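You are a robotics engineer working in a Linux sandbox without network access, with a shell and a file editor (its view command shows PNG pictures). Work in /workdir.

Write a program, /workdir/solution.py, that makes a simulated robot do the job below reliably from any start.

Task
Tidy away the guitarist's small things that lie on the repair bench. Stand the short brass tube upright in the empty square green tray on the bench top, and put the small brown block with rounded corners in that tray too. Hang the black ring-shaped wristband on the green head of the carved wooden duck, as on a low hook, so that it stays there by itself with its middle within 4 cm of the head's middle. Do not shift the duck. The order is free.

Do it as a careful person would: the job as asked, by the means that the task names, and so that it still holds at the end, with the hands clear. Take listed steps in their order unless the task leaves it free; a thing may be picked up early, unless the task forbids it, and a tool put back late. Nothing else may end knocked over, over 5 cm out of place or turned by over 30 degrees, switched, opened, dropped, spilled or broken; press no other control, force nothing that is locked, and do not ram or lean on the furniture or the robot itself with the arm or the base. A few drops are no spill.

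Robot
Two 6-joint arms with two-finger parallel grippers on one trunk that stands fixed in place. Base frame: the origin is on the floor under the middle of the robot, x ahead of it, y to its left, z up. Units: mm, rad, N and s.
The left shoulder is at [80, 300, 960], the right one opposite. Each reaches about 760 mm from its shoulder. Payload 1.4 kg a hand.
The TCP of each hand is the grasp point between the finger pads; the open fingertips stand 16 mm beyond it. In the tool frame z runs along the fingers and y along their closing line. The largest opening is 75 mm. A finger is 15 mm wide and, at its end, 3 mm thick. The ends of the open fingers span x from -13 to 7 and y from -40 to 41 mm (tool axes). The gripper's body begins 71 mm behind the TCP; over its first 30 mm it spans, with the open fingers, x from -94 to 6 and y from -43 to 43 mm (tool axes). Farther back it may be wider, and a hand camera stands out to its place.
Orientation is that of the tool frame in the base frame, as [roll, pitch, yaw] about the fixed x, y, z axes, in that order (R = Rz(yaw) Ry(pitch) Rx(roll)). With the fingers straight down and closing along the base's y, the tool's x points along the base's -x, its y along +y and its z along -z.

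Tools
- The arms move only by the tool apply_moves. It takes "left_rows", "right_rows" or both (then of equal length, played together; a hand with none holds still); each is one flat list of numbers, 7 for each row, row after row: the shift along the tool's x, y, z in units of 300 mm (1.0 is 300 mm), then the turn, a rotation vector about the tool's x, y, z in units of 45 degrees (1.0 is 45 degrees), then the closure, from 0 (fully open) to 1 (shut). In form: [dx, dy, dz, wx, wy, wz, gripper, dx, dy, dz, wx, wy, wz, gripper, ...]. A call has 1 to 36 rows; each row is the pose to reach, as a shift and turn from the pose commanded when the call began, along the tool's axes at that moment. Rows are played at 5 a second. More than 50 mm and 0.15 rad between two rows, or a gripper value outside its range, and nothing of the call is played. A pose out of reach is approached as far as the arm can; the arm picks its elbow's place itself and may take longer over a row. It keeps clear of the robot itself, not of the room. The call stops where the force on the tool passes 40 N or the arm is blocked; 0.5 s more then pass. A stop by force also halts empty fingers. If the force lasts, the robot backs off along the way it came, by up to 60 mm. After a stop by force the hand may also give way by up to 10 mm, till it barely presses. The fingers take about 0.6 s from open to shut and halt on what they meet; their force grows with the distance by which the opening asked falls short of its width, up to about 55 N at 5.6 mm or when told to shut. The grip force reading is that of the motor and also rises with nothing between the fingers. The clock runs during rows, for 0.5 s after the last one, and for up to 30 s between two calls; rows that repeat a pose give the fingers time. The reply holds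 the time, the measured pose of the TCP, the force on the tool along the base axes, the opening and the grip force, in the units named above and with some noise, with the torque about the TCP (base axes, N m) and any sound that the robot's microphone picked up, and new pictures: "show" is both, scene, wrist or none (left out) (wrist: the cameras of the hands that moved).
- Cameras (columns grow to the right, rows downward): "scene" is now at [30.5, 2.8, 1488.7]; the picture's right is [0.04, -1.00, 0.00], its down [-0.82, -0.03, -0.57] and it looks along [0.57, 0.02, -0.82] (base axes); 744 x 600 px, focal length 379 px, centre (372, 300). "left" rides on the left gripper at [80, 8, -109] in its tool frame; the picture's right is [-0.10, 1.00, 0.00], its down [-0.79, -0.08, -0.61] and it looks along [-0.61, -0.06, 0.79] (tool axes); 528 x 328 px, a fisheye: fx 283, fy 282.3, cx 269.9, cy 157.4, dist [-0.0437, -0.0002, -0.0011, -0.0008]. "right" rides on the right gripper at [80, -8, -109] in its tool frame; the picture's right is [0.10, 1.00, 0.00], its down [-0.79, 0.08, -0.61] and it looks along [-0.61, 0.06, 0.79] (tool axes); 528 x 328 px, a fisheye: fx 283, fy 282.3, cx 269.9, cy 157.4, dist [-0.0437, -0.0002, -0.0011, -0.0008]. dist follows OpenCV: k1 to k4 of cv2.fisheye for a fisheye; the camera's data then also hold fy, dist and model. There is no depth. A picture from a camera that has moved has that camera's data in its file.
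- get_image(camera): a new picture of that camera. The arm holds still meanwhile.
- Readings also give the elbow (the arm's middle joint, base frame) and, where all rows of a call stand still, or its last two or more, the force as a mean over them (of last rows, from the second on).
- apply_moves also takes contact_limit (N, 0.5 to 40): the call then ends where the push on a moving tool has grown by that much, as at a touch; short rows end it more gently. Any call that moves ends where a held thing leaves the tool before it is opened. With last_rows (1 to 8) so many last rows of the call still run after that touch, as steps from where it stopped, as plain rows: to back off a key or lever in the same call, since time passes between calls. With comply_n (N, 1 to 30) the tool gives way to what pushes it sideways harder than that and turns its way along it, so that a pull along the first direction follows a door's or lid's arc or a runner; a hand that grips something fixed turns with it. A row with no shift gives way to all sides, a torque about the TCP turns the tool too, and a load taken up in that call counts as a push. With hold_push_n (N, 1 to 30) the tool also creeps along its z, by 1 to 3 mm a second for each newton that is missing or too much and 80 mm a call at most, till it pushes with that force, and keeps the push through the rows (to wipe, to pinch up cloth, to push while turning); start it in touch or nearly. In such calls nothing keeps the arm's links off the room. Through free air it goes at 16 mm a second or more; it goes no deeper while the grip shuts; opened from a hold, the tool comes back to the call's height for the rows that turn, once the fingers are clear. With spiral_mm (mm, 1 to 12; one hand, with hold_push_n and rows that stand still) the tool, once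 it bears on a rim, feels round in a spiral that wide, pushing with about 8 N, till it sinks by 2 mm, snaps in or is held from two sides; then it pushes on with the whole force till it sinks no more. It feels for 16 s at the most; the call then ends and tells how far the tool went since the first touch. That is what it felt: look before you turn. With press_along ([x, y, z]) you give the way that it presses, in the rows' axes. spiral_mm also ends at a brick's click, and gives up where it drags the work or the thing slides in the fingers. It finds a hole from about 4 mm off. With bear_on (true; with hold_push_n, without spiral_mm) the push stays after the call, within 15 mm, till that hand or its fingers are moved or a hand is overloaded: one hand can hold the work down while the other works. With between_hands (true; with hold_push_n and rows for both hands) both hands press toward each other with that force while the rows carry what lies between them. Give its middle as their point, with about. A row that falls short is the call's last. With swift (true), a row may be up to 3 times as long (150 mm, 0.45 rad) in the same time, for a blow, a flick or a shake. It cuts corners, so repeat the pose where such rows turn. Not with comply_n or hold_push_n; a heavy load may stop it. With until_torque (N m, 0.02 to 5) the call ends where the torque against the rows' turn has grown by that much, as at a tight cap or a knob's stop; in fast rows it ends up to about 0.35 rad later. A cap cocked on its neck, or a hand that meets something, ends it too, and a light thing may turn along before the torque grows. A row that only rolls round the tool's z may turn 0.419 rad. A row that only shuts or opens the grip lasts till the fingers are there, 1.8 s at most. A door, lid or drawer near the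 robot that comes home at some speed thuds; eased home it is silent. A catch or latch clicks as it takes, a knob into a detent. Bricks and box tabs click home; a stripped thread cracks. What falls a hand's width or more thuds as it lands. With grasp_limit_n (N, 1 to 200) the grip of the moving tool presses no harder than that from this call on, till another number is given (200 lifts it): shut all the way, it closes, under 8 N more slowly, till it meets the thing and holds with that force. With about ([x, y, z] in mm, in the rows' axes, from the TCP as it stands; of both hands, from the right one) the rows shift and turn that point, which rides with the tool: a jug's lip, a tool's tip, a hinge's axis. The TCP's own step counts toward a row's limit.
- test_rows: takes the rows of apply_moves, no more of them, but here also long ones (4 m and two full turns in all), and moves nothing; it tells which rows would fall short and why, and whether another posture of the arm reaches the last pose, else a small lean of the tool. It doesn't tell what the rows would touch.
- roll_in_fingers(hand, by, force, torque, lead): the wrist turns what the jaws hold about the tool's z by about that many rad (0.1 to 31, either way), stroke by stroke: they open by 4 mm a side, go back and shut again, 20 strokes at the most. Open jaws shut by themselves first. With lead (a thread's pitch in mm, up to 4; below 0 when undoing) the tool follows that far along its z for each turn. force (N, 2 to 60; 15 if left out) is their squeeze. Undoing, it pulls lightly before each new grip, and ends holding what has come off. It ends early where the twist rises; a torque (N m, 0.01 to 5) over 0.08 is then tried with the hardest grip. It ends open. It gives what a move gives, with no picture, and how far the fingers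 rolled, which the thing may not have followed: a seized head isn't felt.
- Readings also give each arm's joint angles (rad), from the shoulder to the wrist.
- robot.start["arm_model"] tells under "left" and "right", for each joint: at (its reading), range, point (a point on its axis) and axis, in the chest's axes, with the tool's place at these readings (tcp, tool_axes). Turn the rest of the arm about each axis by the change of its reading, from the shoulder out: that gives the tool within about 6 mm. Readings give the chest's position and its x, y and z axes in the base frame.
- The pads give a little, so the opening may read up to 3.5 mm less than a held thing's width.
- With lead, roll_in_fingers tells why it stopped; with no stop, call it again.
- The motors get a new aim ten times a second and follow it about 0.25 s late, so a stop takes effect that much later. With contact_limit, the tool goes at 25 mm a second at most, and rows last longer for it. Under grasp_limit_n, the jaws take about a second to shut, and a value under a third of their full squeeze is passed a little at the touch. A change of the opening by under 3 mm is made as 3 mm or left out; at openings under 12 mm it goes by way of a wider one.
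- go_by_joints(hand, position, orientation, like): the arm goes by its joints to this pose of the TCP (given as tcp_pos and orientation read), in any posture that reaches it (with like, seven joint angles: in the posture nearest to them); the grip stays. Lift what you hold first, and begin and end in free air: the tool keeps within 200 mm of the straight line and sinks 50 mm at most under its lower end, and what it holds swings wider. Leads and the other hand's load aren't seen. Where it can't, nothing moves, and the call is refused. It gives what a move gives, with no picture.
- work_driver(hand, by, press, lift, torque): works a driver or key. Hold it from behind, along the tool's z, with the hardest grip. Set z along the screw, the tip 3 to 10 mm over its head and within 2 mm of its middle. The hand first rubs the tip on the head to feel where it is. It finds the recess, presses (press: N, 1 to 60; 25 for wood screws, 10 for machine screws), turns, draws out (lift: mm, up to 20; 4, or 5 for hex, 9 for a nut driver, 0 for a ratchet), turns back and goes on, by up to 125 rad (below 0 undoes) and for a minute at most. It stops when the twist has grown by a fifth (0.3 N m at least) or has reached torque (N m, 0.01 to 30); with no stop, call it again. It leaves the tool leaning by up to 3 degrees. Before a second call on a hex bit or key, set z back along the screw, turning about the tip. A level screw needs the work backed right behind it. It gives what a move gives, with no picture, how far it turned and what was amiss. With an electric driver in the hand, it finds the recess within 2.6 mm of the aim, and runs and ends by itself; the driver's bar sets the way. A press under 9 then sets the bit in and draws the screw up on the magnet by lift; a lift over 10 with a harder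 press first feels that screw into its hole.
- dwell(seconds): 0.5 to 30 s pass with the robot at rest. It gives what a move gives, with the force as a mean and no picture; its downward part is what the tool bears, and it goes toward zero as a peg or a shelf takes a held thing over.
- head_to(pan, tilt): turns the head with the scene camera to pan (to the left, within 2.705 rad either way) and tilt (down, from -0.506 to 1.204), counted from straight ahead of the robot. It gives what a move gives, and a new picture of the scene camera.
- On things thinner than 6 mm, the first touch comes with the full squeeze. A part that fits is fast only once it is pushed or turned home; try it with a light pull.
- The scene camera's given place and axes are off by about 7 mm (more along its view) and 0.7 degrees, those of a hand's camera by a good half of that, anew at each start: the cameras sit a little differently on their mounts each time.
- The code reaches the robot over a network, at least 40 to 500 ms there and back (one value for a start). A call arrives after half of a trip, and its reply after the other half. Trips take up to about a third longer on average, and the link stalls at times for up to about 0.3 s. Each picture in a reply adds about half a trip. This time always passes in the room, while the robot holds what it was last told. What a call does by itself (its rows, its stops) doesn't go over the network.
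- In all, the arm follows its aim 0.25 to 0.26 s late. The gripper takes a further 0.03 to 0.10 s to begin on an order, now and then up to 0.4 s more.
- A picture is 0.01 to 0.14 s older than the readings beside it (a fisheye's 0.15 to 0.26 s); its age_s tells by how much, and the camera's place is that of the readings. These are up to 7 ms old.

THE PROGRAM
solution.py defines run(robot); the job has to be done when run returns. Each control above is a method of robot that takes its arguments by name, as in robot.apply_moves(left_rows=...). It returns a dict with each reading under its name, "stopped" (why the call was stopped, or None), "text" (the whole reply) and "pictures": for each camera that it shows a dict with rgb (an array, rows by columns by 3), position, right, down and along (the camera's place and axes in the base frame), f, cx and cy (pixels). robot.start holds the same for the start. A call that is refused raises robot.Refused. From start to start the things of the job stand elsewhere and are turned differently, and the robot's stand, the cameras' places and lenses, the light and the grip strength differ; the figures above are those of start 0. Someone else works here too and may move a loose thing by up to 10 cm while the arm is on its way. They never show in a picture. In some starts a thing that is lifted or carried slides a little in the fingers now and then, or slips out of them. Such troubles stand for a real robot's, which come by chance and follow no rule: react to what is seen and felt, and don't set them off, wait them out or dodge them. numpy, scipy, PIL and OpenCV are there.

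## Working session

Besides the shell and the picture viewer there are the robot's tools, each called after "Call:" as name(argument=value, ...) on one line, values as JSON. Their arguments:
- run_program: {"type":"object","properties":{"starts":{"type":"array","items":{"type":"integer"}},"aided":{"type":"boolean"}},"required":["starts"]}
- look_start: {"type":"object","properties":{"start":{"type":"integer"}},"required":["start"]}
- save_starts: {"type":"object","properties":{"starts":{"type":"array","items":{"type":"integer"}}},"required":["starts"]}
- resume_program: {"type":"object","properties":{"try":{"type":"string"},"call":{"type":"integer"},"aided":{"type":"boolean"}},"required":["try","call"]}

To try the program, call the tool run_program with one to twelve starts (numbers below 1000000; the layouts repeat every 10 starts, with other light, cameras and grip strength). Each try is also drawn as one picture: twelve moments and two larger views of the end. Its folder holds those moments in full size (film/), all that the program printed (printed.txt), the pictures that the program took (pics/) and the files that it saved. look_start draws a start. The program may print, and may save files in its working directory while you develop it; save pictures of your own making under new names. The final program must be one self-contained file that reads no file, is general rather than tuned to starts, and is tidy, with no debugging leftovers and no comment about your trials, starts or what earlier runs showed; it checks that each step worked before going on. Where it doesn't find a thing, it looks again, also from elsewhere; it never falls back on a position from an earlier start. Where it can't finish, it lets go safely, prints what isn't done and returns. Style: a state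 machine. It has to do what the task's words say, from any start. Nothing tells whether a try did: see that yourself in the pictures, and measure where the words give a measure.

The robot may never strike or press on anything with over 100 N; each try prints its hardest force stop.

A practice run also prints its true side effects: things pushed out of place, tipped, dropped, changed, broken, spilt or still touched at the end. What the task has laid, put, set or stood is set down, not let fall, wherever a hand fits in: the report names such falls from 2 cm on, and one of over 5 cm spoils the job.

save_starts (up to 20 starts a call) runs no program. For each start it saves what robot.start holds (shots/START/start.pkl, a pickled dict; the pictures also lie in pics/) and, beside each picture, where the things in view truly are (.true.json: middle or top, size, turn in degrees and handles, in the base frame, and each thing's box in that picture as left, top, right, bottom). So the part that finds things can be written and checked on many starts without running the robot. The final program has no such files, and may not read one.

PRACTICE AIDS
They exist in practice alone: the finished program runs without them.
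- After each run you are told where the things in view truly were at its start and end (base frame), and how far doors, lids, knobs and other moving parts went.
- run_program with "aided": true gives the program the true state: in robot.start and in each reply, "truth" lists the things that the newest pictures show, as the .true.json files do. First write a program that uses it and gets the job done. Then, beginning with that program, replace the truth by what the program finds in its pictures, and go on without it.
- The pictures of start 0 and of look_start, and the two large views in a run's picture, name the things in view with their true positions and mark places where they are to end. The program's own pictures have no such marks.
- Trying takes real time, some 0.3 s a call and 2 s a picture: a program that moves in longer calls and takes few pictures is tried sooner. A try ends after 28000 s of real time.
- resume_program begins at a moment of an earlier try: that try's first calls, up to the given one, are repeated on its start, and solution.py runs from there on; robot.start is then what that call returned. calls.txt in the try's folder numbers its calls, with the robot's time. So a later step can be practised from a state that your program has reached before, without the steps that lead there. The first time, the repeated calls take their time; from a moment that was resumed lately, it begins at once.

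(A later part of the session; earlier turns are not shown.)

```bash
cd /workdir && ls && wc -l src/*.py && cat src/a_geom.py src/d_arm.py
```

```text
log.txt
pics
runs
shots
solution.py
src
start0
w
  110 src/a_geom.py
  106 src/b_shapes.py
  251 src/c_vision.py
  179 src/d_arm.py
  125 src/e_bench.py
  179 src/f_plan.py
  280 src/g_job.py
 1230 total
import cv2
import numpy as np
from scipy.spatial import ConvexHull
from scipy.spatial.transform import Rotation

BENCH = 850.0
UP = np.array([0.0, 0.0, 1.0])
DEG = np.pi / 180
NOTHING = np.empty((0, 3))
DESTINATION = {"block": "tray", "tube": "tray", "band": "duck"}


# ---------------------------------------------------------------- geometry

def turn(vector):
    return Rotation.from_rotvec(vector).as_matrix()


def turn_vector(matrix):
    return Rotation.from_matrix(matrix).as_rotvec()


def orthonormal(axes):
    return Rotation.from_matrix(np.transpose(axes)).as_matrix()


def yawed(angle):
    return turn(np.multiply.outer(angle, UP))


def length(vectors):
    return np.linalg.norm(vectors, axis=-1)


def unit(vectors):
    return vectors / np.maximum(length(vectors), 1e-9)[..., None]


def ramp(value, low, high):
    return np.clip((value - low) / (high - low), 0, 1)


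def grid(*axes):
    return np.stack(np.meshgrid(*axes, indexing="ij"), -1).reshape(-1, len(axes)).astype(float)


def circle(radius, z, count=32):
    angle = np.arange(count) * 2 * np.pi / count
    return np.c_[radius * np.cos(angle), radius * np.sin(angle), np.full(count, float(z))]


def cylinder(radius, low, high, count=32):
    return np.r_[circle(radius, low, count), circle(radius, high, count)]


def ellipsoid(radii, count=24):
    levels = np.linspace(-np.pi / 2, np.pi / 2, count // 2 + 1)
    return np.concatenate([circle(np.cos(a), np.sin(a), count) for a in levels]) * radii


def rounded_box(low, high, radii):
    corners = grid(*zip(np.add(low, radii), np.subtract(high, radii)))
    return (corners[:, None] + ellipsoid(radii, 12)).reshape(-1, 3)


class Pose:
    def __init__(self, position, axes=np.eye(3)):
        self.p, self.R = np.array(position, float), np.array(axes, float)

    def __call__(self, points):
        return np.asarray(points) @ self.R.T + self.p

    def __matmul__(self, other):
        return Pose(self(other.p), self.R @ other.R)

    def inverse(self):
        return Pose(-self.p @ self.R, self.R.T)

    def shifted(self, shift):
        return Pose(self.p + shift, self.R)

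    def turned(self, vector):
        return Pose(self.p, turn(vector) @ self.R)

    def toward(self, other, share):
        return self.shifted(share * (other.p - self.p)).turned(share * turn_vector(other.R @ self.R.T))

    def gap(self, other):
        """Distance and angle to another pose."""
        return length(other.p - self.p), length(turn_vector(other.R @ self.R.T))


ORIGIN = Pose(np.zeros(3))


class Solid:
    """The convex hull of some points."""

    def __init__(self, points):
        planes = np.unique(ConvexHull(points).equations.round(3), axis=0)
        self.normals, self.offsets = planes[:, :3], planes[:, 3]

    def distance(self, points):
        return (points @ self.normals.T + self.offsets).max(-1)

    def hides(self, eye, points, margin):
        slope = (points - eye) @ self.normals.T + 1e-9
        cut = (margin - self.normals @ eye - self.offsets) / slope
        enters = np.where(slope < 0, cut, 0).max(-1)
        return enters < np.where(slope > 0, cut, 1).min(-1, initial=1)


# ---------------------------------------------------------------- arms

BACKLASH = np.array([3.0, 13.5, 7.0, 5.5, 4.5, 4.5]) / 1000


class Trouble(Exception):
    """A step did not go as planned."""


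def hand_axes(heading, lean):
    """The fingers lean from straight down towards the heading, and close across it."""
    return yawed(heading) @ turn([0, -lean, 0]) @ np.diag([-1.0, 1.0, -1.0])


def ahead(tool):
    """The level direction that a hand is heading in."""
    return unit(np.cross(tool.R[:, 1], UP))


def line(start, goal, pace):
    """Poses from the start to the goal, at most `pace` mm apart and turning as gently."""
    distance, angle = start.gap(goal)
    count = int(max(distance, 250 * angle) / pace) + 1
    return [start.toward(goal, step / count) for step in range(count + 1)]


class Chain:
    """An arm's kinematics as its motors read it, for many postures at once."""

    def __init__(self, start, side):
        model, chest = start["arm_model"][side], np.array(start["chest position"])
        self.moving = np.ptp(model["range"], axis=1) > 0
        self.zero, self.limits, points, axes = (
            np.array(model[key])[self.moving] for key in ("at", "range", "point", "axis"))
        self.points, self.axes = points + chest, unit(axes)
        self.tool = Pose(model["tcp"] + chest, orthonormal(model["tool_axes"]))

    def forward(self, angles):
        """The tool's positions and axes, and each joint's point and axis."""
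        R, shift, points, axes = np.eye(3)[None].repeat(len(angles), 0), 0, [], []
        for point, axis, change in zip(self.points, self.axes, (angles - self.zero).T):
            points.append(R @ point + shift)
            axes.append(R @ axis)
            R = R @ turn(change[:, None] * axis)
            shift = points[-1] - R @ point
        return R @ self.tool.p + shift, R @ self.tool.R, np.stack(points, 1), np.stack(axes, 1)

    def solve(self, goals, start):
        """For each goal, the joint angles near the start that reach it, and how far they miss."""
        positions, rotations = np.array([g.p for g in goals]), np.array([g.R for g in goals])
        angles = np.tile(start, (len(goals), 1))
        for _ in range(14):
            p, R, points, axes = self.forward(angles)
            miss = np.c_[(positions - p) / 200, turn_vector(rotations @ R.transpose(0, 2, 1))]
            slope = np.concatenate([np.cross(axes, p[:, None] - points) / 200, axes], 2)
            step = np.linalg.solve(slope @ slope.transpose(0, 2, 1) + 1e-3 * np.eye(6), slope @ miss[..., None])
            angles += step[..., 0] * 0.4 / np.maximum(0.4, abs(step).max(1))
        return angles, length(miss)

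    def spare(self, goals):
        """For each goal, how far the joints stay from their limits and from a stretched elbow;
        negative where it is out of reach."""
        angles, miss = self.solve(goals, self.zero)
        spare = np.minimum(angles - self.limits[:, 0], self.limits[:, 1] - angles)
        spare[:, 2] = (angles[:, 2] - 0.4) / 2
        return spare.min(1) - 10 * miss

    def aims(self, aim, path, start):
        """Friction holds each joint back behind its aim, so the aims for a path lead it by that
        much, the way that each joint turns. A joint that sticks keeps up to three times the lead."""
        aimed, *postures = self.solve([aim] + path, start)[0]
        lead = np.clip(aimed - postures[0], -3 * BACKLASH, 3 * BACKLASH)
        low, high, aims = np.minimum(lead, -BACKLASH), np.maximum(lead, BACKLASH), []
        for before, posture in zip(postures, postures[1:]):
            lead = np.clip(lead + 10 * (posture - before), low, high)
            aims.append(np.clip(posture + lead, *self.limits.T))
        return list(map(Pose, *self.forward(np.array(aims))[:2]))


class Arm:
    """One hand. `aim` is the tool as commanded, and `slack` takes the tool as read to the tool as
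    it truly stands; `mount` is the camera and `grip` the held thing, both in the tool frame."""

    def __init__(self, robot, side):
        self.robot, self.side = robot, side
        self.outward = 1 if side == "left" else -1
        self.chain = Chain(robot.start, side)
        self.slack, self.mount, self.sighted = ORIGIN, None, ORIGIN
        self.closure, self.held, self.grip, self.held_width = 0.0, None, None, 0.0
        self.note(robot.start)
        self.aim = self.reading

    def note(self, reply):
        axes = Rotation.from_euler("xyz", reply[f"{self.side}_orientation"]).as_matrix()
        self.reading = Pose(reply[f"{self.side}_tcp_pos"], axes)
        self.opening = reply[f"{self.side}_grip_width"]
        self.angles = np.array(reply[f"{self.side}_joint angles"])[self.chain.moving]

    @property
    def tool(self):
        return self.reading @ self.slack

    @property
    def slipped(self):
        return self.held is not None and self.opening < 0.45 * self.held_width

    @property
    def load(self):
        return self.grip(SHAPES[self.held].corners) if self.held else NOTHING

    def heading(self, point):
        x, y, _ = point - self.chain.points[0]
        return np.arctan2(y, x)

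    def spare(self, goals):
        return self.chain.spare([goal @ self.slack.inverse() for goal in goals])

    def bulk(self):
        """Solids round the links and the hand, with room to spare."""
        ball = ellipsoid([1, 1, 1], 8)
        shoulder, elbow, wrist, hand = self.chain.forward(self.angles[None])[2][0, 1:5]
        fingers = [pose(FINGER) for pose in finger_poses(OPEN + 20)]
        pieces = ([shoulder + 60 * ball, elbow + 95 * ball], [elbow + 95 * ball, wrist + 55 * ball],
                  [wrist + 55 * ball, hand + 65 * ball, self.tool(PALM)],
                  [self.tool(points) for points in [PALM, 45 * ball, self.load, *fingers]],
                  [self.tool(25 * ball + [x, 0, -116]) for x in (0, 90)])
        return [Solid(np.concatenate(piece)) for piece in pieces]

    def doubt(self):
        """The spread of the camera's pose, which grows with the way since the last sighting."""
        distance, angle = self.sighted.gap(self.reading)
        way = min(distance + 3 * angle / DEG, 450)
        return spread_of(1 + 0.015 * way, 0.2 + 0.005 * way)

    def sight(self, camera):
        """Takes in where the hand's camera truly is."""
        self.slack, self.sighted = self.reading.inverse() @ camera @ self.mount.inverse(), self.reading

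    def play(self, aims, **options):
        steps = [self.aim.inverse() @ aim for aim in aims]
        rows = [float(x) for step in steps for x in (*step.p / 300, *turn_vector(step.R) / (45 * DEG), self.closure)]
        reply = self.robot.apply_moves(**{f"{self.side}_rows": rows}, **options)
        self.note(reply)
        self.aim = self.reading if reply["stopped"] else aims[-1]
        if self.slipped:
            raise Trouble(f"the {self.held} slipped out of the fingers")
        if reply["stopped"]:
            raise Trouble(f"the {self.side} hand was stopped: {reply['stopped']}")
        return reply

    def move(self, goal, pace=25.0):
        """Goes to the goal on a straight line, at `pace` mm a row."""
        path = [pose @ self.slack.inverse() for pose in line(self.tool, goal, pace)]
        aims = self.chain.aims(self.aim, path, self.angles)
        aims = [pose for pair in zip([self.aim] + aims, aims + aims[-1:]) for pose in line(*pair, 35)[1:]]
        for first in range(0, len(aims), 36):
            self.play(aims[first:first + 36])

    def settle(self, goal, tolerance):
        """Closes in on the goal till the readings agree. On the way it bears only lightly on what
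        it touches."""
        for _ in range(4):
            distance, angle = self.tool.gap(goal)
            if distance > tolerance or angle > 0.01 * tolerance:
                self.move(goal, 4 * tolerance + 2)

    def go(self, goal, tolerance):
        self.settle(goal, tolerance)
        if self.tool.gap(goal)[0] > tolerance + 5:
            raise Trouble(f"the {self.side} hand does not get to its place")

    def set_opening(self, opening, **options):
        self.closure = float(1 - min(opening, OPEN) / OPEN)
        self.play([self.aim] * 5, **options)

    def pictures(self, show):
        return self.play([self.aim], show=show)["pictures"]
```

```bash
cd /workdir && cat src/b_shapes.py src/c_vision.py
```

```text
# ---------------------------------------------------------------- shapes

class Part:
    """A convex piece of one colour. Its outline counts only where it lies within the parts
    `within` and outside the parts `without`. A hole has the colour outside it. A flat piece
    shows only to a camera that it is `facing`."""

    def __init__(self, colour, points, hole=False, within=(), without=(), facing=None):
        self.colour, self.points = colour, np.asarray(points, float)
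        self.hole, self.within, self.without, self.facing = hole, within, without, facing

    def shows(self, eye):
        return self.facing is None or unit(eye - self.points.mean(0)) @ self.facing > 0.25


class Shape:
    """A thing's parts (for outlines), probes (colour, points, weight; for coarse searches),
    solids (for hiding and clearance) and rests (height of its origin, axes, yaws to try)."""

    def __init__(self, parts, probes=(), solids=(), rests=()):
        self.parts, self.probes, self.rests = parts, probes, rests
        self.solids = [Solid(points) for points in solids]
        self.corners = np.concatenate(solids) if solids else None


def solid_probes(colour, points, margin=8.0):
    points = points[np.linspace(0, len(points) - 1, 23).astype(int)]
    middle = (points.min(0) + points.max(0)) / 2
    spokes = points - middle
    return [(colour, middle + np.r_[spokes * 0.75, spokes[::3] * 0.3], 1.0),
            (colour, points + margin * unit(spokes), -0.8)]


def rest(height, tip=(0, 0, 0), span=1, step=20):
    return height, turn(np.multiply(tip, DEG)), np.arange(0, span, step) * DEG


TUBE_RADIUS, TUBE_BORE, TUBE_LENGTH = 12.5, 9.7, 60.0
BLOCK_SIZE = np.array([50.0, 35.0, 30.0])
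BAND_RADIUS, BAND_BORE, BAND_WIDTH = 33.9, 31.7, 14.0
BAND_MIDDLE, BAND_PINCH, TUBE_HOLD = 32.5, 4.0, 12.0
TRAY_INNER, TRAY_HEIGHT, TRAY_FLOOR = 60.0, 50.0, 3.0
HEAD_RADII, HEAD_HEIGHT = np.array([28.7, 19.2, 21.8]), 115.3

TUBE_SKIN = cylinder(TUBE_RADIUS, -TUBE_LENGTH / 2, TUBE_LENGTH / 2)
TUBE_ENDS = [Part(colour, circle(radius, end * TUBE_LENGTH / 2), colour == "brass", [0], facing=end * UP)
             for colour, radius in (("brass", TUBE_RADIUS + 0.3), ("black", TUBE_BORE)) for end in (1, -1)]
BLOCK_SKIN = rounded_box([-25, -17.5, -8.6], [25, 17.5, 15], [5.8, 5.8, 5.8])
TRAY_SKIN = np.r_[rounded_box([-65.6, -65.6, 23], [65.6, 65.6, 23], [7.4, 7.4, 0]),
                  rounded_box([-63.2, -63.2, -25], [63.2, 63.2, -25], [7.4, 7.4, 0])]
TRAY_WALLS = [grid([TRAY_INNER + 1, 65], [-65, 65], [-25, 25]) @ yawed(a * DEG) for a in (0, 90, 180, 270)]
BAND_WALL = grid([BAND_BORE, BAND_RADIUS], [-8.8, 8.8], [-BAND_WIDTH / 2, BAND_WIDTH / 2])
HEAD_SKIN = ellipsoid(HEAD_RADII)
NECK_SKIN = cylinder(14.4, -50, -10, 16) + [3.6, 0, 0]
BILL_SKIN = np.r_[grid([-26], [-9.7, 9.7], [-8.5, -0.7]), grid([-61], [-9, 9], [-14.6, -12.5])]
BODY_SKIN = np.r_[grid([-28], [-15, 15], [-95, -65]), grid([15, 100], [-45, 45], [-100, -65]),
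                  grid([5, 100], [-20, 20], [-HEAD_HEIGHT, -45]), grid([163], [-9, 9], [-42, -30])]

SHAPES = {
    "tray": Shape([Part("green", TRAY_SKIN)], solid_probes("green", TRAY_SKIN, 20), TRAY_WALLS,
                  [rest(TRAY_HEIGHT / 2, span=90, step=15)]),
    "duck": Shape(
        [Part("green", HEAD_SKIN, without=[1, 2]), Part("green", NECK_SKIN, without=[0, 2]),
         Part("ochre", BILL_SKIN, without=[0])],
        solid_probes("green", HEAD_SKIN) + [("ochre", grid([-56, -46, -36], [-4, 4], [-8]), 0.7),
                                            ("reddish", grid([50, 75, 100], [-20, 0, 20], [-65]), 0.5)],
        [ellipsoid(HEAD_RADII, 12), NECK_SKIN, BILL_SKIN, BODY_SKIN], [rest(HEAD_HEIGHT, span=360)]),
    "band": Shape(
        [Part("black", cylinder(BAND_RADIUS, -BAND_WIDTH / 2, BAND_WIDTH / 2, 48)),
         Part("black", circle(BAND_BORE, BAND_WIDTH / 2, 48), hole=True, within=[2]),
         Part("black", circle(BAND_BORE, -BAND_WIDTH / 2, 48), hole=True, within=[1])],
        [("black", circle(BAND_BORE + 1, 0, 24), 1.0),
         ("black", np.r_[circle(48, 0, 16), circle(8, 0, 8)], -0.8)],
        [BAND_WALL @ yawed(a * DEG) for a in range(0, 360, 30)], [rest(BAND_WIDTH / 2)]),
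    "block": Shape([Part("brown", BLOCK_SKIN)], solid_probes("reddish", BLOCK_SKIN),
                   [grid(*np.outer(BLOCK_SIZE, np.linspace(-0.5, 0.5, 3)))],
                   [rest(15, span=180), rest(15, (180, 0, 0), 180), rest(17.5, (90, 0, 0), 360),
                    rest(25, (0, 90, 0), 360)]),
    "tube": Shape([Part("brass", TUBE_SKIN, without=[1, 2])] + TUBE_ENDS, solid_probes("golden", TUBE_SKIN),
                  [np.concatenate([circle(TUBE_RADIUS, z, 12) for z in np.linspace(-0.5, 0.5, 4) * TUBE_LENGTH])],
                  [rest(TUBE_LENGTH / 2), rest(TUBE_RADIUS, (0, 90, 0), 180, 15)]),
}

OPEN = 75.0
USUAL_UP = np.array([-np.sin(35 * DEG), 0, -np.cos(35 * DEG)])
FINGER_TIP = np.array([[5.5, 0, 16], [5.5, 2.6, 16], [-5.3, 0, 16.3], [-16.5, 0, 4],
                       [-34.4, 0, -24.6], [8.4, 8.1, -24.6]])
FINGER = np.r_[FINGER_TIP, [[8.4, 22, -55], [8.4, 22, -70], [8.4, 0, -70], [-60, 0, -70]]]
PALM = grid([-94, 10], [-68, 68], [-57, -110])
FINGER_SOLID, PALM_SOLID = Solid(FINGER), Solid(PALM)
FINGER_EDGES = np.concatenate([np.linspace(*ends) for ends in (
    ([6, 0, 16], [8, 0, -55], 8), ([6, 3, 16], [8, 8, -20], 5), ([8, 10, -27], [8, 22, -55], 4),
    ([-6, 0, 16], [-18, 0, 3], 3), ([-6, 3, 16], [-18, 6, 3], 3), ([-23, 0, -5], [-55, 0, -55], 5),
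    ([-23, 8, -5], [-55, 20, -55], 5))])
HAND_BODY = np.r_[grid([-94, -60, -26, 8], np.linspace(-60, 60, 5), [-60]), grid([-94, 8], [-60, 0, 60], [-100]),
                  grid([30, 55], [0], [-116]), ellipsoid([15, 23, 15], 8)[7:-7] + [86, 0, -116],
                  np.concatenate([circle(35, z, 6) for z in (-140, -190, -240)]) - [44, 0, 0]]


def finger_poses(opening):
    return [Pose([0, side * opening / 2, 0], np.diag([1, side, 1])) for side in (1, -1)]


OPEN_TIPS = Shape([Part("grey", pose(FINGER_TIP)) for pose in finger_poses(OPEN)])


# ---------------------------------------------------------------- vision

# How the tones (light, warm, yellow) change from the surroundings into each colour.
CONTRASTS = {"green": (-1.2, -5, 1), "ochre": (0.5, 1, 2.5), "brass": (0, 0, 2), "brown": (-2, 5, -2),
             "black": (-1.5, 0, 0), "grey": (-2, 0, 0)}


def enclosed(points, polygon):
    """Which image points lie within a convex polygon."""
    edges = np.roll(polygon, -1, 0) - polygon
    spokes = points[:, None] - polygon
    sides = edges[:, 0] * spokes[..., 1] - edges[:, 1] * spokes[..., 0]
    return (sides >= 0).all(1) | (sides <= 0).all(1)


def sample(image, pixels):
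    flat = pixels.reshape(-1, 2).astype(np.float32)
    padded = np.resize(flat, (len(flat) // 1024 + 1, 1024, 2))
    values = cv2.remap(image, padded, None, cv2.INTER_LINEAR).reshape(-1, *image.shape[2:])
    return values[:len(flat)].reshape(*pixels.shape[:-1], *image.shape[2:])


def spread_of(distance, degrees):
    """The expected errors of a pose, along and about the three axes."""
    return np.repeat([distance, degrees * DEG], 3)


def camera_pose(picture):
    return Pose(picture["position"], orthonormal([picture["right"], picture["down"], picture["along"]]))


class Match:
    """A shape's pose in a picture, how well its visible outline lies on edges of its colour,
    and the share of the outline that is visible."""

    def __init__(self, pose, quality, visible):
        self.pose, self.quality, self.visible = pose, quality, visible


class View:
    """One picture with its camera, and how strongly each pixel has each thing's colour."""

    def __init__(self, picture, camera):
        self.camera = camera
        self.focal = np.array([picture["f"], picture.get("fy", picture["f"])])
        self.centre = np.array([picture["cx"], picture["cy"]]) - 0.5
        self.fisheye = picture.get("dist")
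        rgb = picture["rgb"].astype(np.float32)
        self.light = 330 * (rgb / 255) ** 1.5
        self.tones = self.balanced(rgb)
        self.colours = self.classify()
        self.inside = np.ones(rgb.shape[:2], np.float32)
        self.uncovered = self.inside.copy()
        self.screens = []

    def project(self, points, camera=None):
        local = (camera or self.camera).inverse()(points)
        if self.fisheye is None:
            return local[..., :2] / np.maximum(local[..., 2:], 1) * self.focal + self.centre
        angle = np.minimum(np.arctan2(length(local[..., :2]), local[..., 2]), 1.6)
        radius = angle * np.polyval([*self.fisheye[::-1], 1], angle ** 2)
        return unit(local[..., :2]) * radius[..., None] * self.focal + self.centre

    def balanced(self, rgb):
        """Each pixel's tones, counted from the bench's wood, which takes out light and cast."""
        smooth = cv2.GaussianBlur(rgb, (0, 0), 0.6) + 6
        red, green, blue = np.log(smooth).transpose(2, 0, 1)
        tones = np.dstack([np.log(smooth.mean(2)), red - green, green - blue])
        wood = sample(tones, self.project(grid(np.arange(430, 760, 6), np.arange(-400, 400, 6), [BENCH])))
        wood = wood[(abs(wood[:, 1] - 0.3) < 0.25) & (abs(wood[:, 2] - 0.45) < 0.35)]
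        if len(wood) > 20:
            wood = np.median(wood[wood[:, 0] >= np.median(wood[:, 0])], axis=0)
        else:
            wood = np.array([5.0, 0.23, 0.38], np.float32)
        return tones - wood

    def classify(self):
        """Outlines go by loose colours, which hold in shade and gloss; searches go by the strict
        ones, golden and reddish."""
        light, warm, yellow = self.tones.transpose(2, 0, 1)
        brown = ramp(-light, 0.05, 0.25) * ramp(warm, -0.25, -0.1) * ramp(-abs(yellow - 0.05), -0.55, -0.35)
        return {
            "green": ramp(-warm, 0.03, 0.18) * ramp(yellow - warm, 0, 0.15),
            "ochre": ramp(yellow, 0.15, 0.4) * ramp(warm, -0.1, 0) * ramp(light, -1.2, -0.8),
            "brass": ramp(yellow, 0.25, 0.6),
            "golden": ramp(yellow, 0.6, 0.85),
            "brown": brown,
            "reddish": brown * ramp(warm - yellow, 0.03, 0.16) * ramp(warm, -0.05, 0.05),
            "wood": ramp(-length(self.tones * [0.4, 1, 0.7]), -0.25, -0.12),
            "black": ramp(-light, 0.5, 1.2),
            "grey": ramp(-light, 0.3, 0.9),
        }

    def add_fingers(self, tool, opening):
        """Fingers hide what is behind them, and nothing black shows in front of them."""
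        self.screens.append((PALM_SOLID, self.camera.inverse() @ tool))
        for pose in finger_poses(opening):
            self.screens.append((FINGER_SOLID, self.camera.inverse() @ tool @ pose))
            corners = cv2.convexHull(self.project((tool @ pose)(FINGER)).round().astype(np.int32))
            cv2.fillConvexPoly(self.uncovered, corners, 0)
            cv2.polylines(self.uncovered, [corners], True, 0, 4)
        self.colours["black"] *= self.uncovered

    def hidden(self, points, camera, others):
        screens = [(solid, camera @ pose) for solid, pose in self.screens]
        screens += [(solid, pose) for shape, pose in others for solid in shape.solids]
        hidden = np.zeros(len(points), bool)
        for solid, pose in screens:
            hidden |= solid.hides(pose.inverse()(camera.p), pose.inverse()(points), 1.0)
        return hidden

    def probe(self, shape, placed):
        """How well the probes meet their colours; `placed` takes their points to pixels."""
        return sum(weight * sample(self.colours[colour], placed(points)).mean(-1)
                   for colour, points, weight in shape.probes)

    def likeness(self, shape, pose, others):
        """The same for one pose, by those probes that nothing hides."""
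        def placed(points):
            seen = ~self.hidden(pose(points), self.camera, others)
            return self.project(pose(points[seen | ~seen.any()]))
        return self.probe(shape, placed)

    def aim(self, placed):
        """Turns the camera to where the probes of the placed shapes meet their colours best."""
        swing = np.arange(-13, 13.1, 0.65)
        swings = grid(swing, swing, np.linspace(-6, 6, 5)) * DEG
        turns, scores = turn(swings), np.zeros(len(swings))
        for shape, pose in placed:
            local = self.camera.inverse() @ pose
            scores += self.probe(shape, lambda points: self.project(self.camera(local(points) @ turns)))
        self.camera = self.camera @ ORIGIN.turned(swings[scores.argmax()])

    def spots(self, shape, positions, rotations, count):
        """The positions, well apart, where the shape's probes meet their colours best."""
        colour, points, _ = shape.probes[0]
        near = cv2.dilate(self.colours[colour], np.ones((5, 5)))
        met = sample(near, self.project(positions[:, None] + points[::4] @ rotations[0].T))
        positions = positions[met.mean(1) > 0.15]
        if not len(positions):
            return
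        scores = np.max([self.probe(shape, lambda points: self.project(positions[:, None] + points @ R.T))
                         for R in rotations], axis=0)
        enough = max(0.1, 0.4 * scores.max())
        for _ in range(count):
            if scores.max() < enough:
                return
            spot = positions[scores.argmax()]
            scores[length(positions - spot) < 20] = 0
            yield spot

    def outline(self, shape, pose, camera):
        """For each part: colour, points on its outline, and normals that leave the colour."""
        pixels = [self.project(pose(part.points), camera) for part in shape.parts]
        orders = [cv2.convexHull(each.astype(np.float32), returnPoints=False).ravel() for each in pixels]
        polygons = [each[order] for each, order in zip(pixels, orders)]
        showing = [part.shows(pose.inverse()(camera.p)) for part in shape.parts]
        for index in np.flatnonzero(showing):
            part, order, polygon = shape.parts[index], orders[index], polygons[index]
            edges = np.roll(polygon, -1, 0) - polygon
            lengths = length(edges) + 1e-9
            ends = np.cumsum(lengths)
            count = int(np.clip(ends[-1] / 2.5, 16, 150))
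            along = (np.arange(count) + 0.5) / count * ends[-1]
            edge = np.searchsorted(ends, along)
            left = ((ends[edge] - along) / lengths[edge])[:, None]
            corners = part.points[order]
            points = corners[edge] * left + np.roll(corners, -1, 0)[edge] * (1 - left)
            at = polygon[edge] + edges[edge] * (1 - left)
            normals = unit(edges[edge][:, ::-1] * [1, -1])
            normals *= np.sign(((at - polygon.mean(0)) * normals).sum()) * (-1 if part.hole else 1)
            keep = np.ones(count, bool)
            for other in part.within:
                keep &= enclosed(at, polygons[other])
            for other in part.without:
                keep &= ~(enclosed(at, polygons[other]) & showing[other])
            if keep.any():
                yield part.colour, points[keep], normals[keep]

    def edges(self, colour, at, normals, reach):
        """Along each normal: where the colour ends, how clearly, and whether that is in view."""
        steps = np.arange(-round(2 * reach) - 6, round(2 * reach) + 7) / 2
        pixels = at[:, None] + steps[:, None] * normals[:, None]
        coloured = cv2.blur(sample(self.colours[colour], pixels), (3, 1))
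        profile = cv2.blur(sample(self.tones, pixels) @ CONTRASTS[colour], (3, 1))
        free = sample(self.uncovered if colour == "black" else self.inside, pixels)
        free = cv2.erode(free, np.ones((1, 9)))[:, 4:-4] > 0.99
        strength = coloured[:, :-8] * ramp(profile[:, :-8] - profile[:, 8:], 0.2, 1) * free
        light = sample(self.light, pixels)
        contrast = length(light[:, 2:-6] - light[:, 6:-2])
        steps = steps[4:-4]
        best = (strength * (contrast + 5) * np.exp(-0.5 * (steps / reach) ** 2)).argmax(1)
        weight = (strength > 0.02) * contrast ** 3 * (abs(steps - steps[best, None]) < 1.6) + 1e-9
        offset = (weight * steps).sum(1) / weight.sum(1)
        return offset, strength[np.arange(len(at)), best], free[:, len(steps) // 2]

    def trace(self, shape, pose, camera, others, reach):
        """Rows of outline point, normal, edge pixel and strength, and the match they make."""
        rows = []
        for colour, points, normals in self.outline(shape, pose, camera):
            at = self.project(pose(points), camera)
            offset, strength, free = self.edges(colour, at, normals, reach)
            rows.append(np.c_[points, normals, at + offset[:, None] * normals, strength, offset, free])
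        rows = np.concatenate(rows)
        seen = (rows[:, 9] > 0) & ~self.hidden(pose(rows[:, :3]), camera, others)
        blur = max(1.5, self.focal[0] / length(pose.p - camera.p))
        facing = np.c_[np.ones(len(rows)), (rows[:, 3:5] @ circle(1, 0, 12)[:6, :2].T) ** 4][seen]
        support = (rows[seen, 7] * np.exp(-0.5 * (rows[seen, 8] / blur) ** 2)) @ facing / (facing.sum(0) + 1.5)
        quality = (support[0] + support.min()) / 2
        return rows[seen, :8], Match(pose, quality, seen.mean())

    def fit(self, camera, items, camera_spread=np.zeros(6), others=(), rounds=6):
        """Moves the items (shape, pose, spread) and the camera till outlines lie on edges. Gives
        camera and matches."""
        spread = np.concatenate([camera_spread] + [each for _, _, each in items])
        free = np.flatnonzero(spread)
        starts = [camera] + [pose for _, pose, _ in items]
        change = np.zeros(len(spread))

        def poses(change):
            steps = (change * spread).reshape(-1, 2, 3)
            return [pose.shifted(shift).turned(angle) for pose, (shift, angle) in zip(starts, steps)]

        def traces(reaches):
            camera, *moved = poses(change)
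            placed = [(item[0], pose) for item, pose in zip(items, moved)]
            return [self.trace(*each, camera, placed[:i] + placed[i + 1:] + list(others), reaches[i])
                    for i, each in enumerate(placed)]

        def misses(change, tables):
            camera, *moved = poses(change)
            return np.concatenate([((self.project(pose(rows[:, :3]), camera) - rows[:, 5:7]) * rows[:, 3:5]).sum(1)
                                   for pose, rows in zip(moved, tables)])

        doubts = np.array([(each[0] + camera_spread[0]) / length(pose.p - camera.p) for _, pose, each in items])
        for reaches in np.geomspace(np.clip(1.2 * self.focal[0] * (doubts + camera_spread[3]), 4, 24), 2, rounds):
            tables = [rows for rows, _ in traces(reaches)]
            reach = np.repeat(reaches, [len(rows) for rows in tables])
            strength = np.concatenate(tables)[:, 7]
            miss = misses(change, tables)
            slope = np.array([misses(change + step, tables) - miss
                              for step in 1e-3 * np.eye(len(change))[free]]) * 1e3
            for _ in range(2):
                weight = strength / (1 + (miss / (0.4 * reach)) ** 2) / (0.6 * reach) ** 2
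                step = np.linalg.solve((slope * weight) @ slope.T + np.eye(len(free)),
                                       slope @ (weight * miss) + change[free])
                change[free] -= step
                miss = miss - step @ slope
        return poses(change)[0], [match for _, match in traces(reaches)]
```

```bash
cd /workdir && cat src/e_bench.py src/f_plan.py
```

```text
# ---------------------------------------------------------------- the bench

GONE, SEEN, SURE = 0.2, 0.3, 0.5


class Bench:
    """Where the things are. A lost thing keeps its last pose as an obstacle till it is found."""

    def __init__(self):
        self.poses, self.lost, self.front = {}, set(SHAPES), None

    def placed(self, but=()):
        return [(SHAPES[name], pose) for name, pose in self.poses.items() if name not in but]

    def ground(self, points):
        if "tray" not in self.poses:
            return BENCH
        return BENCH + TRAY_FLOOR * (abs(self.poses["tray"].inverse()(points)[..., :2]).max(-1) < TRAY_INNER)

    def clearance(self, clouds, but=()):
        """For each cloud of points, its distance from the things, up to 50 mm."""
        room = np.full(clouds.shape[:-1], 50.0)
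        for shape, pose in self.placed(but):
            local = pose.inverse()(clouds)
            near = ((local > shape.corners.min(0) - 50) & (local < shape.corners.max(0) + 50)).all(-1)
            room[near] = np.min([room[near]] + [solid.distance(local[near]) for solid in shape.solids], axis=0)
        return room.min(-1)

    def done(self, name):
        if self.lost & {name, DESTINATION[name]} or name not in self.poses:
            return False
        pose = self.poses[name]
        if name == "band":
            local = self.poses["duck"].inverse() @ pose
            return length(local.p) < 30 and abs(local.p[:2]).max() < 20
        return self.ground(pose.p) > BENCH and (name == "block" or abs(pose.R[2, 2]) > 0.98)

    def find_front(self, view):
        """The top begins at the first row across it that is mostly wood."""
        rows = np.arange(320, 520, 6)
        wood = sample(view.colours["wood"], view.project(grid(rows, np.arange(-220, 220, 5), [BENCH])))
        self.front = rows[(wood.reshape(len(rows), -1).mean(1) > 0.6).argmax()]

    @staticmethod
    def spread(name, pose, distance):
        """How far a thing may be from its pose: one that rests only slides and turns."""
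        if name == "band" and pose.p[2] > BENCH + 2 * BAND_WIDTH:
            return spread_of(min(distance, 4), 11)
        is_round = name in ("band", "tube") and abs(pose.R[2, 2]) > 0.9
        return np.array([distance, distance, 0, 0, 0, 0 if is_round else 0.025 * distance])

    def guesses(self, view, name):
        """Lists of poses that a thing may have in a picture, the likeliest list first. Places
        that the camera sees at a flat angle are left out."""
        shape = SHAPES[name]
        places = grid(np.arange(self.front, 790, 4), np.arange(-480, 480, 4), [BENCH])
        places = places[unit(view.camera.p - places)[:, 2] > 0.45]
        places[:, 2] = BENCH if name in ("tray", "duck") else self.ground(places)
        for height, axes, yaws in shape.rests:
            rotations = yawed(yaws) @ axes
            spots = view.spots(shape, places + height * UP, rotations, 4)
            yield [Pose(spot, R) for spot in spots for R in rotations]
        if name == "band" and "duck" not in self.lost:
            yield [self.poses["duck"] @ Pose([-2, -0.2 * roll, z], turn(np.array([roll, pitch, 0]) * DEG))
                   for roll in (-20, 0, 20) for z, pitch in ((-12, 28), (0, 20), (8, -15))]

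    def search(self, view, name):
        """The best match of a thing anywhere in a picture."""
        shape, but = SHAPES[name], self.lost | {name}
        best, handicap = Match(None, 0, 0), 0
        for poses in self.guesses(view, name):
            for pose in poses:
                item = shape, pose, self.spread(name, pose, 12)
                _, (match,) = view.fit(view.camera, [item], others=self.placed(but), rounds=4)
                match.quality *= ramp(view.likeness(shape, match.pose, self.placed(but)), 0.15, 0.45)
                if (match.quality > best.quality + handicap and match.visible > 0.3
                        and self.clearance(match.pose(shape.probes[0][1]), but) > -8):
                    best, handicap = match, 0
            if best.quality > 0.75:
                break
            handicap = 0.05
        return best

    def match(self, view, camera_spread, distances):
        """Fits the camera and the things to a picture; `distances` tells how far some things may
        be off. Gives camera and matches."""
        items = {name: (SHAPES[name], pose, self.spread(name, pose, distances.get(name, 2)))
                 for name, pose in self.poses.items() if name not in self.lost}
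        if not items:
            return view.camera, {}
        camera, matches = view.fit(view.camera, list(items.values()), camera_spread)
        return camera, dict(zip(items, matches))

    def check(self, view, camera_spread, distances):
        """The same, but things that are clearly not at their places count as lost."""
        camera, matches = self.match(view, camera_spread, distances)
        gone = {name for name, match in matches.items() if match.visible > 0.5 and match.quality < GONE}
        self.lost |= gone
        return self.check(view, camera_spread, distances) if gone else (camera, matches)

    def track(self, view, camera_spread, distances):
        """Brings the view's camera and the things' poses up to date. Gives the matches taken."""
        view.camera, matches = self.check(view, camera_spread, distances)
        shown = {name: match for name, match in matches.items()
                 if match.visible > 0.2 and match.quality > (SEEN if name in distances else SURE)}
        self.poses.update({name: match.pose for name, match in shown.items()})
        return shown

    def explore(self, view, camera_spread, wanted):
        """Searches the whole picture for those wanted things that tracking is not sure of."""
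        distances = dict.fromkeys(wanted, 8)
        _, matches = self.check(view, camera_spread, distances)
        self.track(view, camera_spread, distances)
        for name in [name for name in SHAPES if name in wanted]:
            here = matches.get(name, Match(None, 0, 0))
            if here.quality < SURE + 0.1 or here.visible < 0.3:
                match = self.search(view, name)
                if match.quality > (SURE - 0.05 if name in self.lost else max(SURE, here.quality + 0.1)):
                    self.poses[name] = match.pose
                    self.lost.discard(name)
                elif here.quality < SEEN + 0.05 and here.visible > 0.3:
                    self.lost.add(name)
        return self.track(view, camera_spread, distances)


# ---------------------------------------------------------------- planning

class Plan:
    """Tool poses to go through, the thing that they relate to, the width to hold, and the
    fingers' opening before or after the hold."""

    def __init__(self, stations, anchor, width, margin, risk, kind=None):
        self.stations, self.anchor, self.risk, self.kind = stations, anchor, risk, kind
        self.width, self.opening = width, min(OPEN, width + margin)


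def between(stations, steps):
    return [a.toward(b, i / steps) for a, b in zip(stations, stations[1:]) for i in range(steps)] + stations[-1:]


def levelled(axes, up):
    """The axes turned the shortest way that makes their direction `up` point up."""
    now = axes @ up
    return turn(unit(np.cross(now, UP)) * np.arccos(np.clip(now[2], -1, 1))) @ axes


def nearest_axis(axes, direction):
    both = np.r_[axes, -axes]
    return both[(both @ direction).argmax()]


def lies(name, pose):
    return name == "tube" and abs(pose.R[2, 2]) < 0.7


class Planner:
    """Tries many ways for a hand, and rates each by its nearness to things, to joint limits and
    to the ends of plans that have failed."""

    def __init__(self, bench, arms):
        self.bench, self.arms, self.failures = bench, arms, []

    def risks(self, arm, paths, opening, load=NOTHING, but=(), scale=6.0):
        """One number for each path of tool poses; infinite where it is blocked or out of reach."""
        spare = arm.spare([pose for path in paths for pose in path]).reshape(len(paths), -1).min(1)
        risks, fit = np.full(len(paths), np.inf), np.flatnonzero(spare > 0.02)
        if len(fit):
            hand = np.concatenate([HAND_BODY] + [pose(FINGER_EDGES) for pose in finger_poses(opening)])
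            clouds = np.array([[pose(np.r_[hand, load]) for pose in paths[i]] for i in fit])
            room = self.bench.clearance(clouds, but).min(1)
            heights = clouds[:, :, :len(hand), 2].min(1) - BENCH
            body = heights[:, :len(HAND_BODY)].min(1)
            risk = np.exp(-room / scale) + 0.5 * np.exp(-body / 5) + 0.5 * np.exp(-spare[fit] / 0.08)
            risks[fit] = np.where((room > 1.5) & (body > 2) & (heights.min(1) > 0), risk, np.inf)
        return risks

    def rated(self, arm, plans, load=NOTHING, but=()):
        """The plans that can be done, the safest first."""
        for opening in {plan.opening for plan in plans}:
            group = [plan for plan in plans if plan.opening == opening]
            paths = [between(plan.stations, 2) for plan in group]
            for plan, risk in zip(group, self.risks(arm, paths, opening, load, but)):
                plan.risk += risk
        plans = [plan for plan in plans if plan.risk < np.inf]
        for plan in plans:
            for distance, angle in map(plan.stations[-1].gap, self.failures):
                plan.risk += 0.3 * np.exp(-distance / 25 - angle / 0.3)
        return sorted(plans, key=lambda plan: plan.risk)

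    def route(self, arm, goal):
        """Waypoints above the hand and above the goal. An empty hand goes high; a load stays low,
        as long as it is known where everything is."""
        def raised(pose):
            rises = np.unique(np.maximum(0, BENCH + np.arange(70, 191, 20) - pose.p[2]))
            across = yawed(arm.heading(pose.p))[:, 1]
            return [pose.shifted(rise * UP).turned(-0.15 * DEG * rise * across) for rise in rises]

        routes = [[up, over] for up in raised(arm.tool) for over in raised(goal)]
        risks = self.risks(arm, [between(route, 20) for route in routes], arm.opening, arm.load, scale=12)
        if risks.min() == np.inf:
            raise Trouble(f"there is no free way for the {arm.side} hand")
        heights = np.array([(up.p[2] + over.p[2]) / 2 for up, over in routes])
        return routes[(risks + heights / (350 if arm.held and not self.bench.lost else -350)).argmin()]

    def holds(self, arm, name):
        """Ways to take a thing: its kind, heading, the point between the pads and the width there."""
        pose = self.bench.poses[name]
        headings = arm.heading(pose.p) + np.arange(-75, 76, 15) * DEG
        if name == "band":
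            for heading in headings:
                for side in (-1, 1):
                    yield side, heading, pose.p + side * BAND_MIDDLE * yawed(heading)[:, 1], BAND_PINCH
        elif name == "tube" and not lies(name, pose):
            for heading in headings:
                yield 0, heading, pose.p + TUBE_HOLD * UP, 2 * TUBE_RADIUS
        else:
            for index, width in enumerate(np.ptp(SHAPES[name].corners, axis=0).round()):
                for side in (-1, 1) if abs(pose.R[2, index]) < 0.5 else ():
                    forward = side * unit(np.cross(pose.R[:, index], UP))
                    offset = TUBE_HOLD if name == "tube" and index < 2 else 0
                    yield (index, side), np.arctan2(forward[1], forward[0]), pose.p + offset * forward, width

    def picks(self, arm, name):
        """The safest pick for each kind of hold and each lean of the hand. The duck, which must
        not be shifted, gets a wide berth."""
        plans, pose, duck = [], self.bench.poses[name], self.bench.poses.get("duck", ORIGIN)
        for kind, heading, point, width in self.holds(arm, name):
            for lean in range(-32 if lies(name, pose) else 0, 62, 4):
                axes = hand_axes(heading, lean * DEG)
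                tips = (point + FINGER_EDGES @ axes.T)[:, 2].min()
                back = -axes[:, 2] * [1, 1, 0]
                tool = Pose(point + max(0, self.bench.ground(pose.p) + 1.5 - tips) * (UP + 0.8 * back), axes)
                stations = [tool.shifted(70 * UP + 45 * back), tool.shifted(25 * UP), tool]
                risk = 0.1 * (1 - np.cos(heading - arm.heading(point)))
                risk += 0.3 * ramp(-length(tool(PALM.mean(0)) - duck.p), -260, -100)
                plans += [Plan(stations, name, width, margin, risk, (kind, lean)) for margin in (30, 14)]
        return list({plan.kind: plan for plan in self.rated(arm, plans)[::-1]}.values())

    def settings(self, arm, name, grip, up, spots, swings):
        """Tool poses that rest the held thing on the spots, with its direction `up` pointing up."""
        level = levelled(hand_axes(0, np.arctan2(-up[0], -up[2])), up)
        depth = (grip(SHAPES[name].corners) @ up).min()
        for spot in spots:
            for swing in swings:
                axes = yawed(arm.heading(spot) + swing * DEG) @ level
                yield Pose((spot - axes @ grip.p) * [1, 1, 0] + (self.bench.ground(spot) - depth) * UP, axes)

    def into_tray(self, arm, name, grip, width):
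        """The first thing goes to the far side, which leaves the near side to the second."""
        tray, plans = self.bench.poses["tray"], []
        first = not any(self.bench.done(other) for other in ("block", "tube"))
        up = nearest_axis(grip.R.T[2:] if name == "tube" else grip.R.T, USUAL_UP)
        spots = tray(grid(*[[-30, -17, 0, 17, 30]] * 2, [0]))
        for tool in self.settings(arm, name, grip, up, spots, (-30, -15, 0, 15, 30)):
            stations = [tool.shifted(rise * UP) for rise in (TRAY_HEIGHT + 25, 12, 0)]
            crowding = 0.006 * (40 - (tool(grip.p) - tray.p) @ ahead(tool)) if first else 0
            plans += [Plan(stations, "tray", width, margin, crowding + 1 / margin) for margin in (20, 10)]
        return self.rated(arm, plans, grip(SHAPES[name].corners), [name])

    def onto_duck(self, arm, name, grip, width):
        """The band is lowered along its axis, its back first, till its front meets the bill."""
        plans = []
        upright = grip if grip.R[:, 2] @ USUAL_UP > 0 else grip @ ORIGIN.turned([np.pi, 0, 0])
        across = np.arctan2(-upright.R[1, 0], upright.R[1, 1])
        for tilt in range(0, 27, 2):
            slope = self.bench.poses["duck"] @ Pose([0.5, 0, 0], turn([0, tilt * DEG, 0]))
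            for swing in range(-45, 46, 15):
                hand = ORIGIN.turned((swing * DEG - across) * UP) @ upright.inverse()
                stations = [slope @ hand.shifted([0, 2.5 * np.sign(hand.p[1]), height])
                            for height in (46, 30, 12, 5 - 0.45 * tilt)]
                plans.append(Plan(stations, "duck", BAND_PINCH, 9, 0.015 * (26 - tilt)))
        return self.rated(arm, plans, but=[name])

    def onto_bench(self, arm, name, grip, width):
        """A free place from which the arm nearest to the thing's destination can take it well."""
        destination = self.bench.poses.get(DESTINATION[name], arm.tool).p
        finisher = min(self.arms, key=lambda each: length(each.chain.points[0] - destination))
        up, plans = nearest_axis(grip.R.T, USUAL_UP), []
        spots = grid(range(self.bench.front + 45, 600, 40), range(-330, 340, 55), [BENCH])
        for tool in self.settings(arm, name, grip, up, spots, range(-90, 91, 30)):
            pose = tool @ grip
            spoke = (pose.p - finisher.chain.points[0]) * [1, 1, 0]
            awkward = ((length(spoke) - 420) / 200) ** 2 + lies(name, pose) * 2 * (unit(spoke) @ pose.R[:, 2]) ** 2
            awkward += np.exp(-self.bench.clearance(pose.p[None] + 20 * UP, [name]) / 25)
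            if self.bench.ground(pose.p) == BENCH:
                plans.append(Plan([tool.shifted(rise * UP) for rise in (60, 12, 0)], None, width, 16, awkward))
        return self.rated(arm, plans, grip(SHAPES[name].corners), [name])

    def places(self, arm, name, grip, width, direct):
        method = self.onto_bench if not direct else self.onto_duck if name == "band" else self.into_tray
        return method(arm, name, grip, width)

    def transfer(self, name, direct):
        """The pick that, with its best place, is the safest way to move a thing: risk, arm, pick."""
        best = np.inf, None, None
        picks = [(arm, pick) for arm in self.arms for pick in self.picks(arm, name)]
        for arm, pick in sorted(picks, key=lambda each: each[1].risk):
            if pick.risk < best[0] - 0.1:
                grip = pick.stations[-1].inverse() @ self.bench.poses[name]
                for place in self.places(arm, name, grip, pick.width, direct)[:1]:
                    best = min(best, (pick.risk + place.risk, arm, pick), key=lambda each: each[0])
        return best
```

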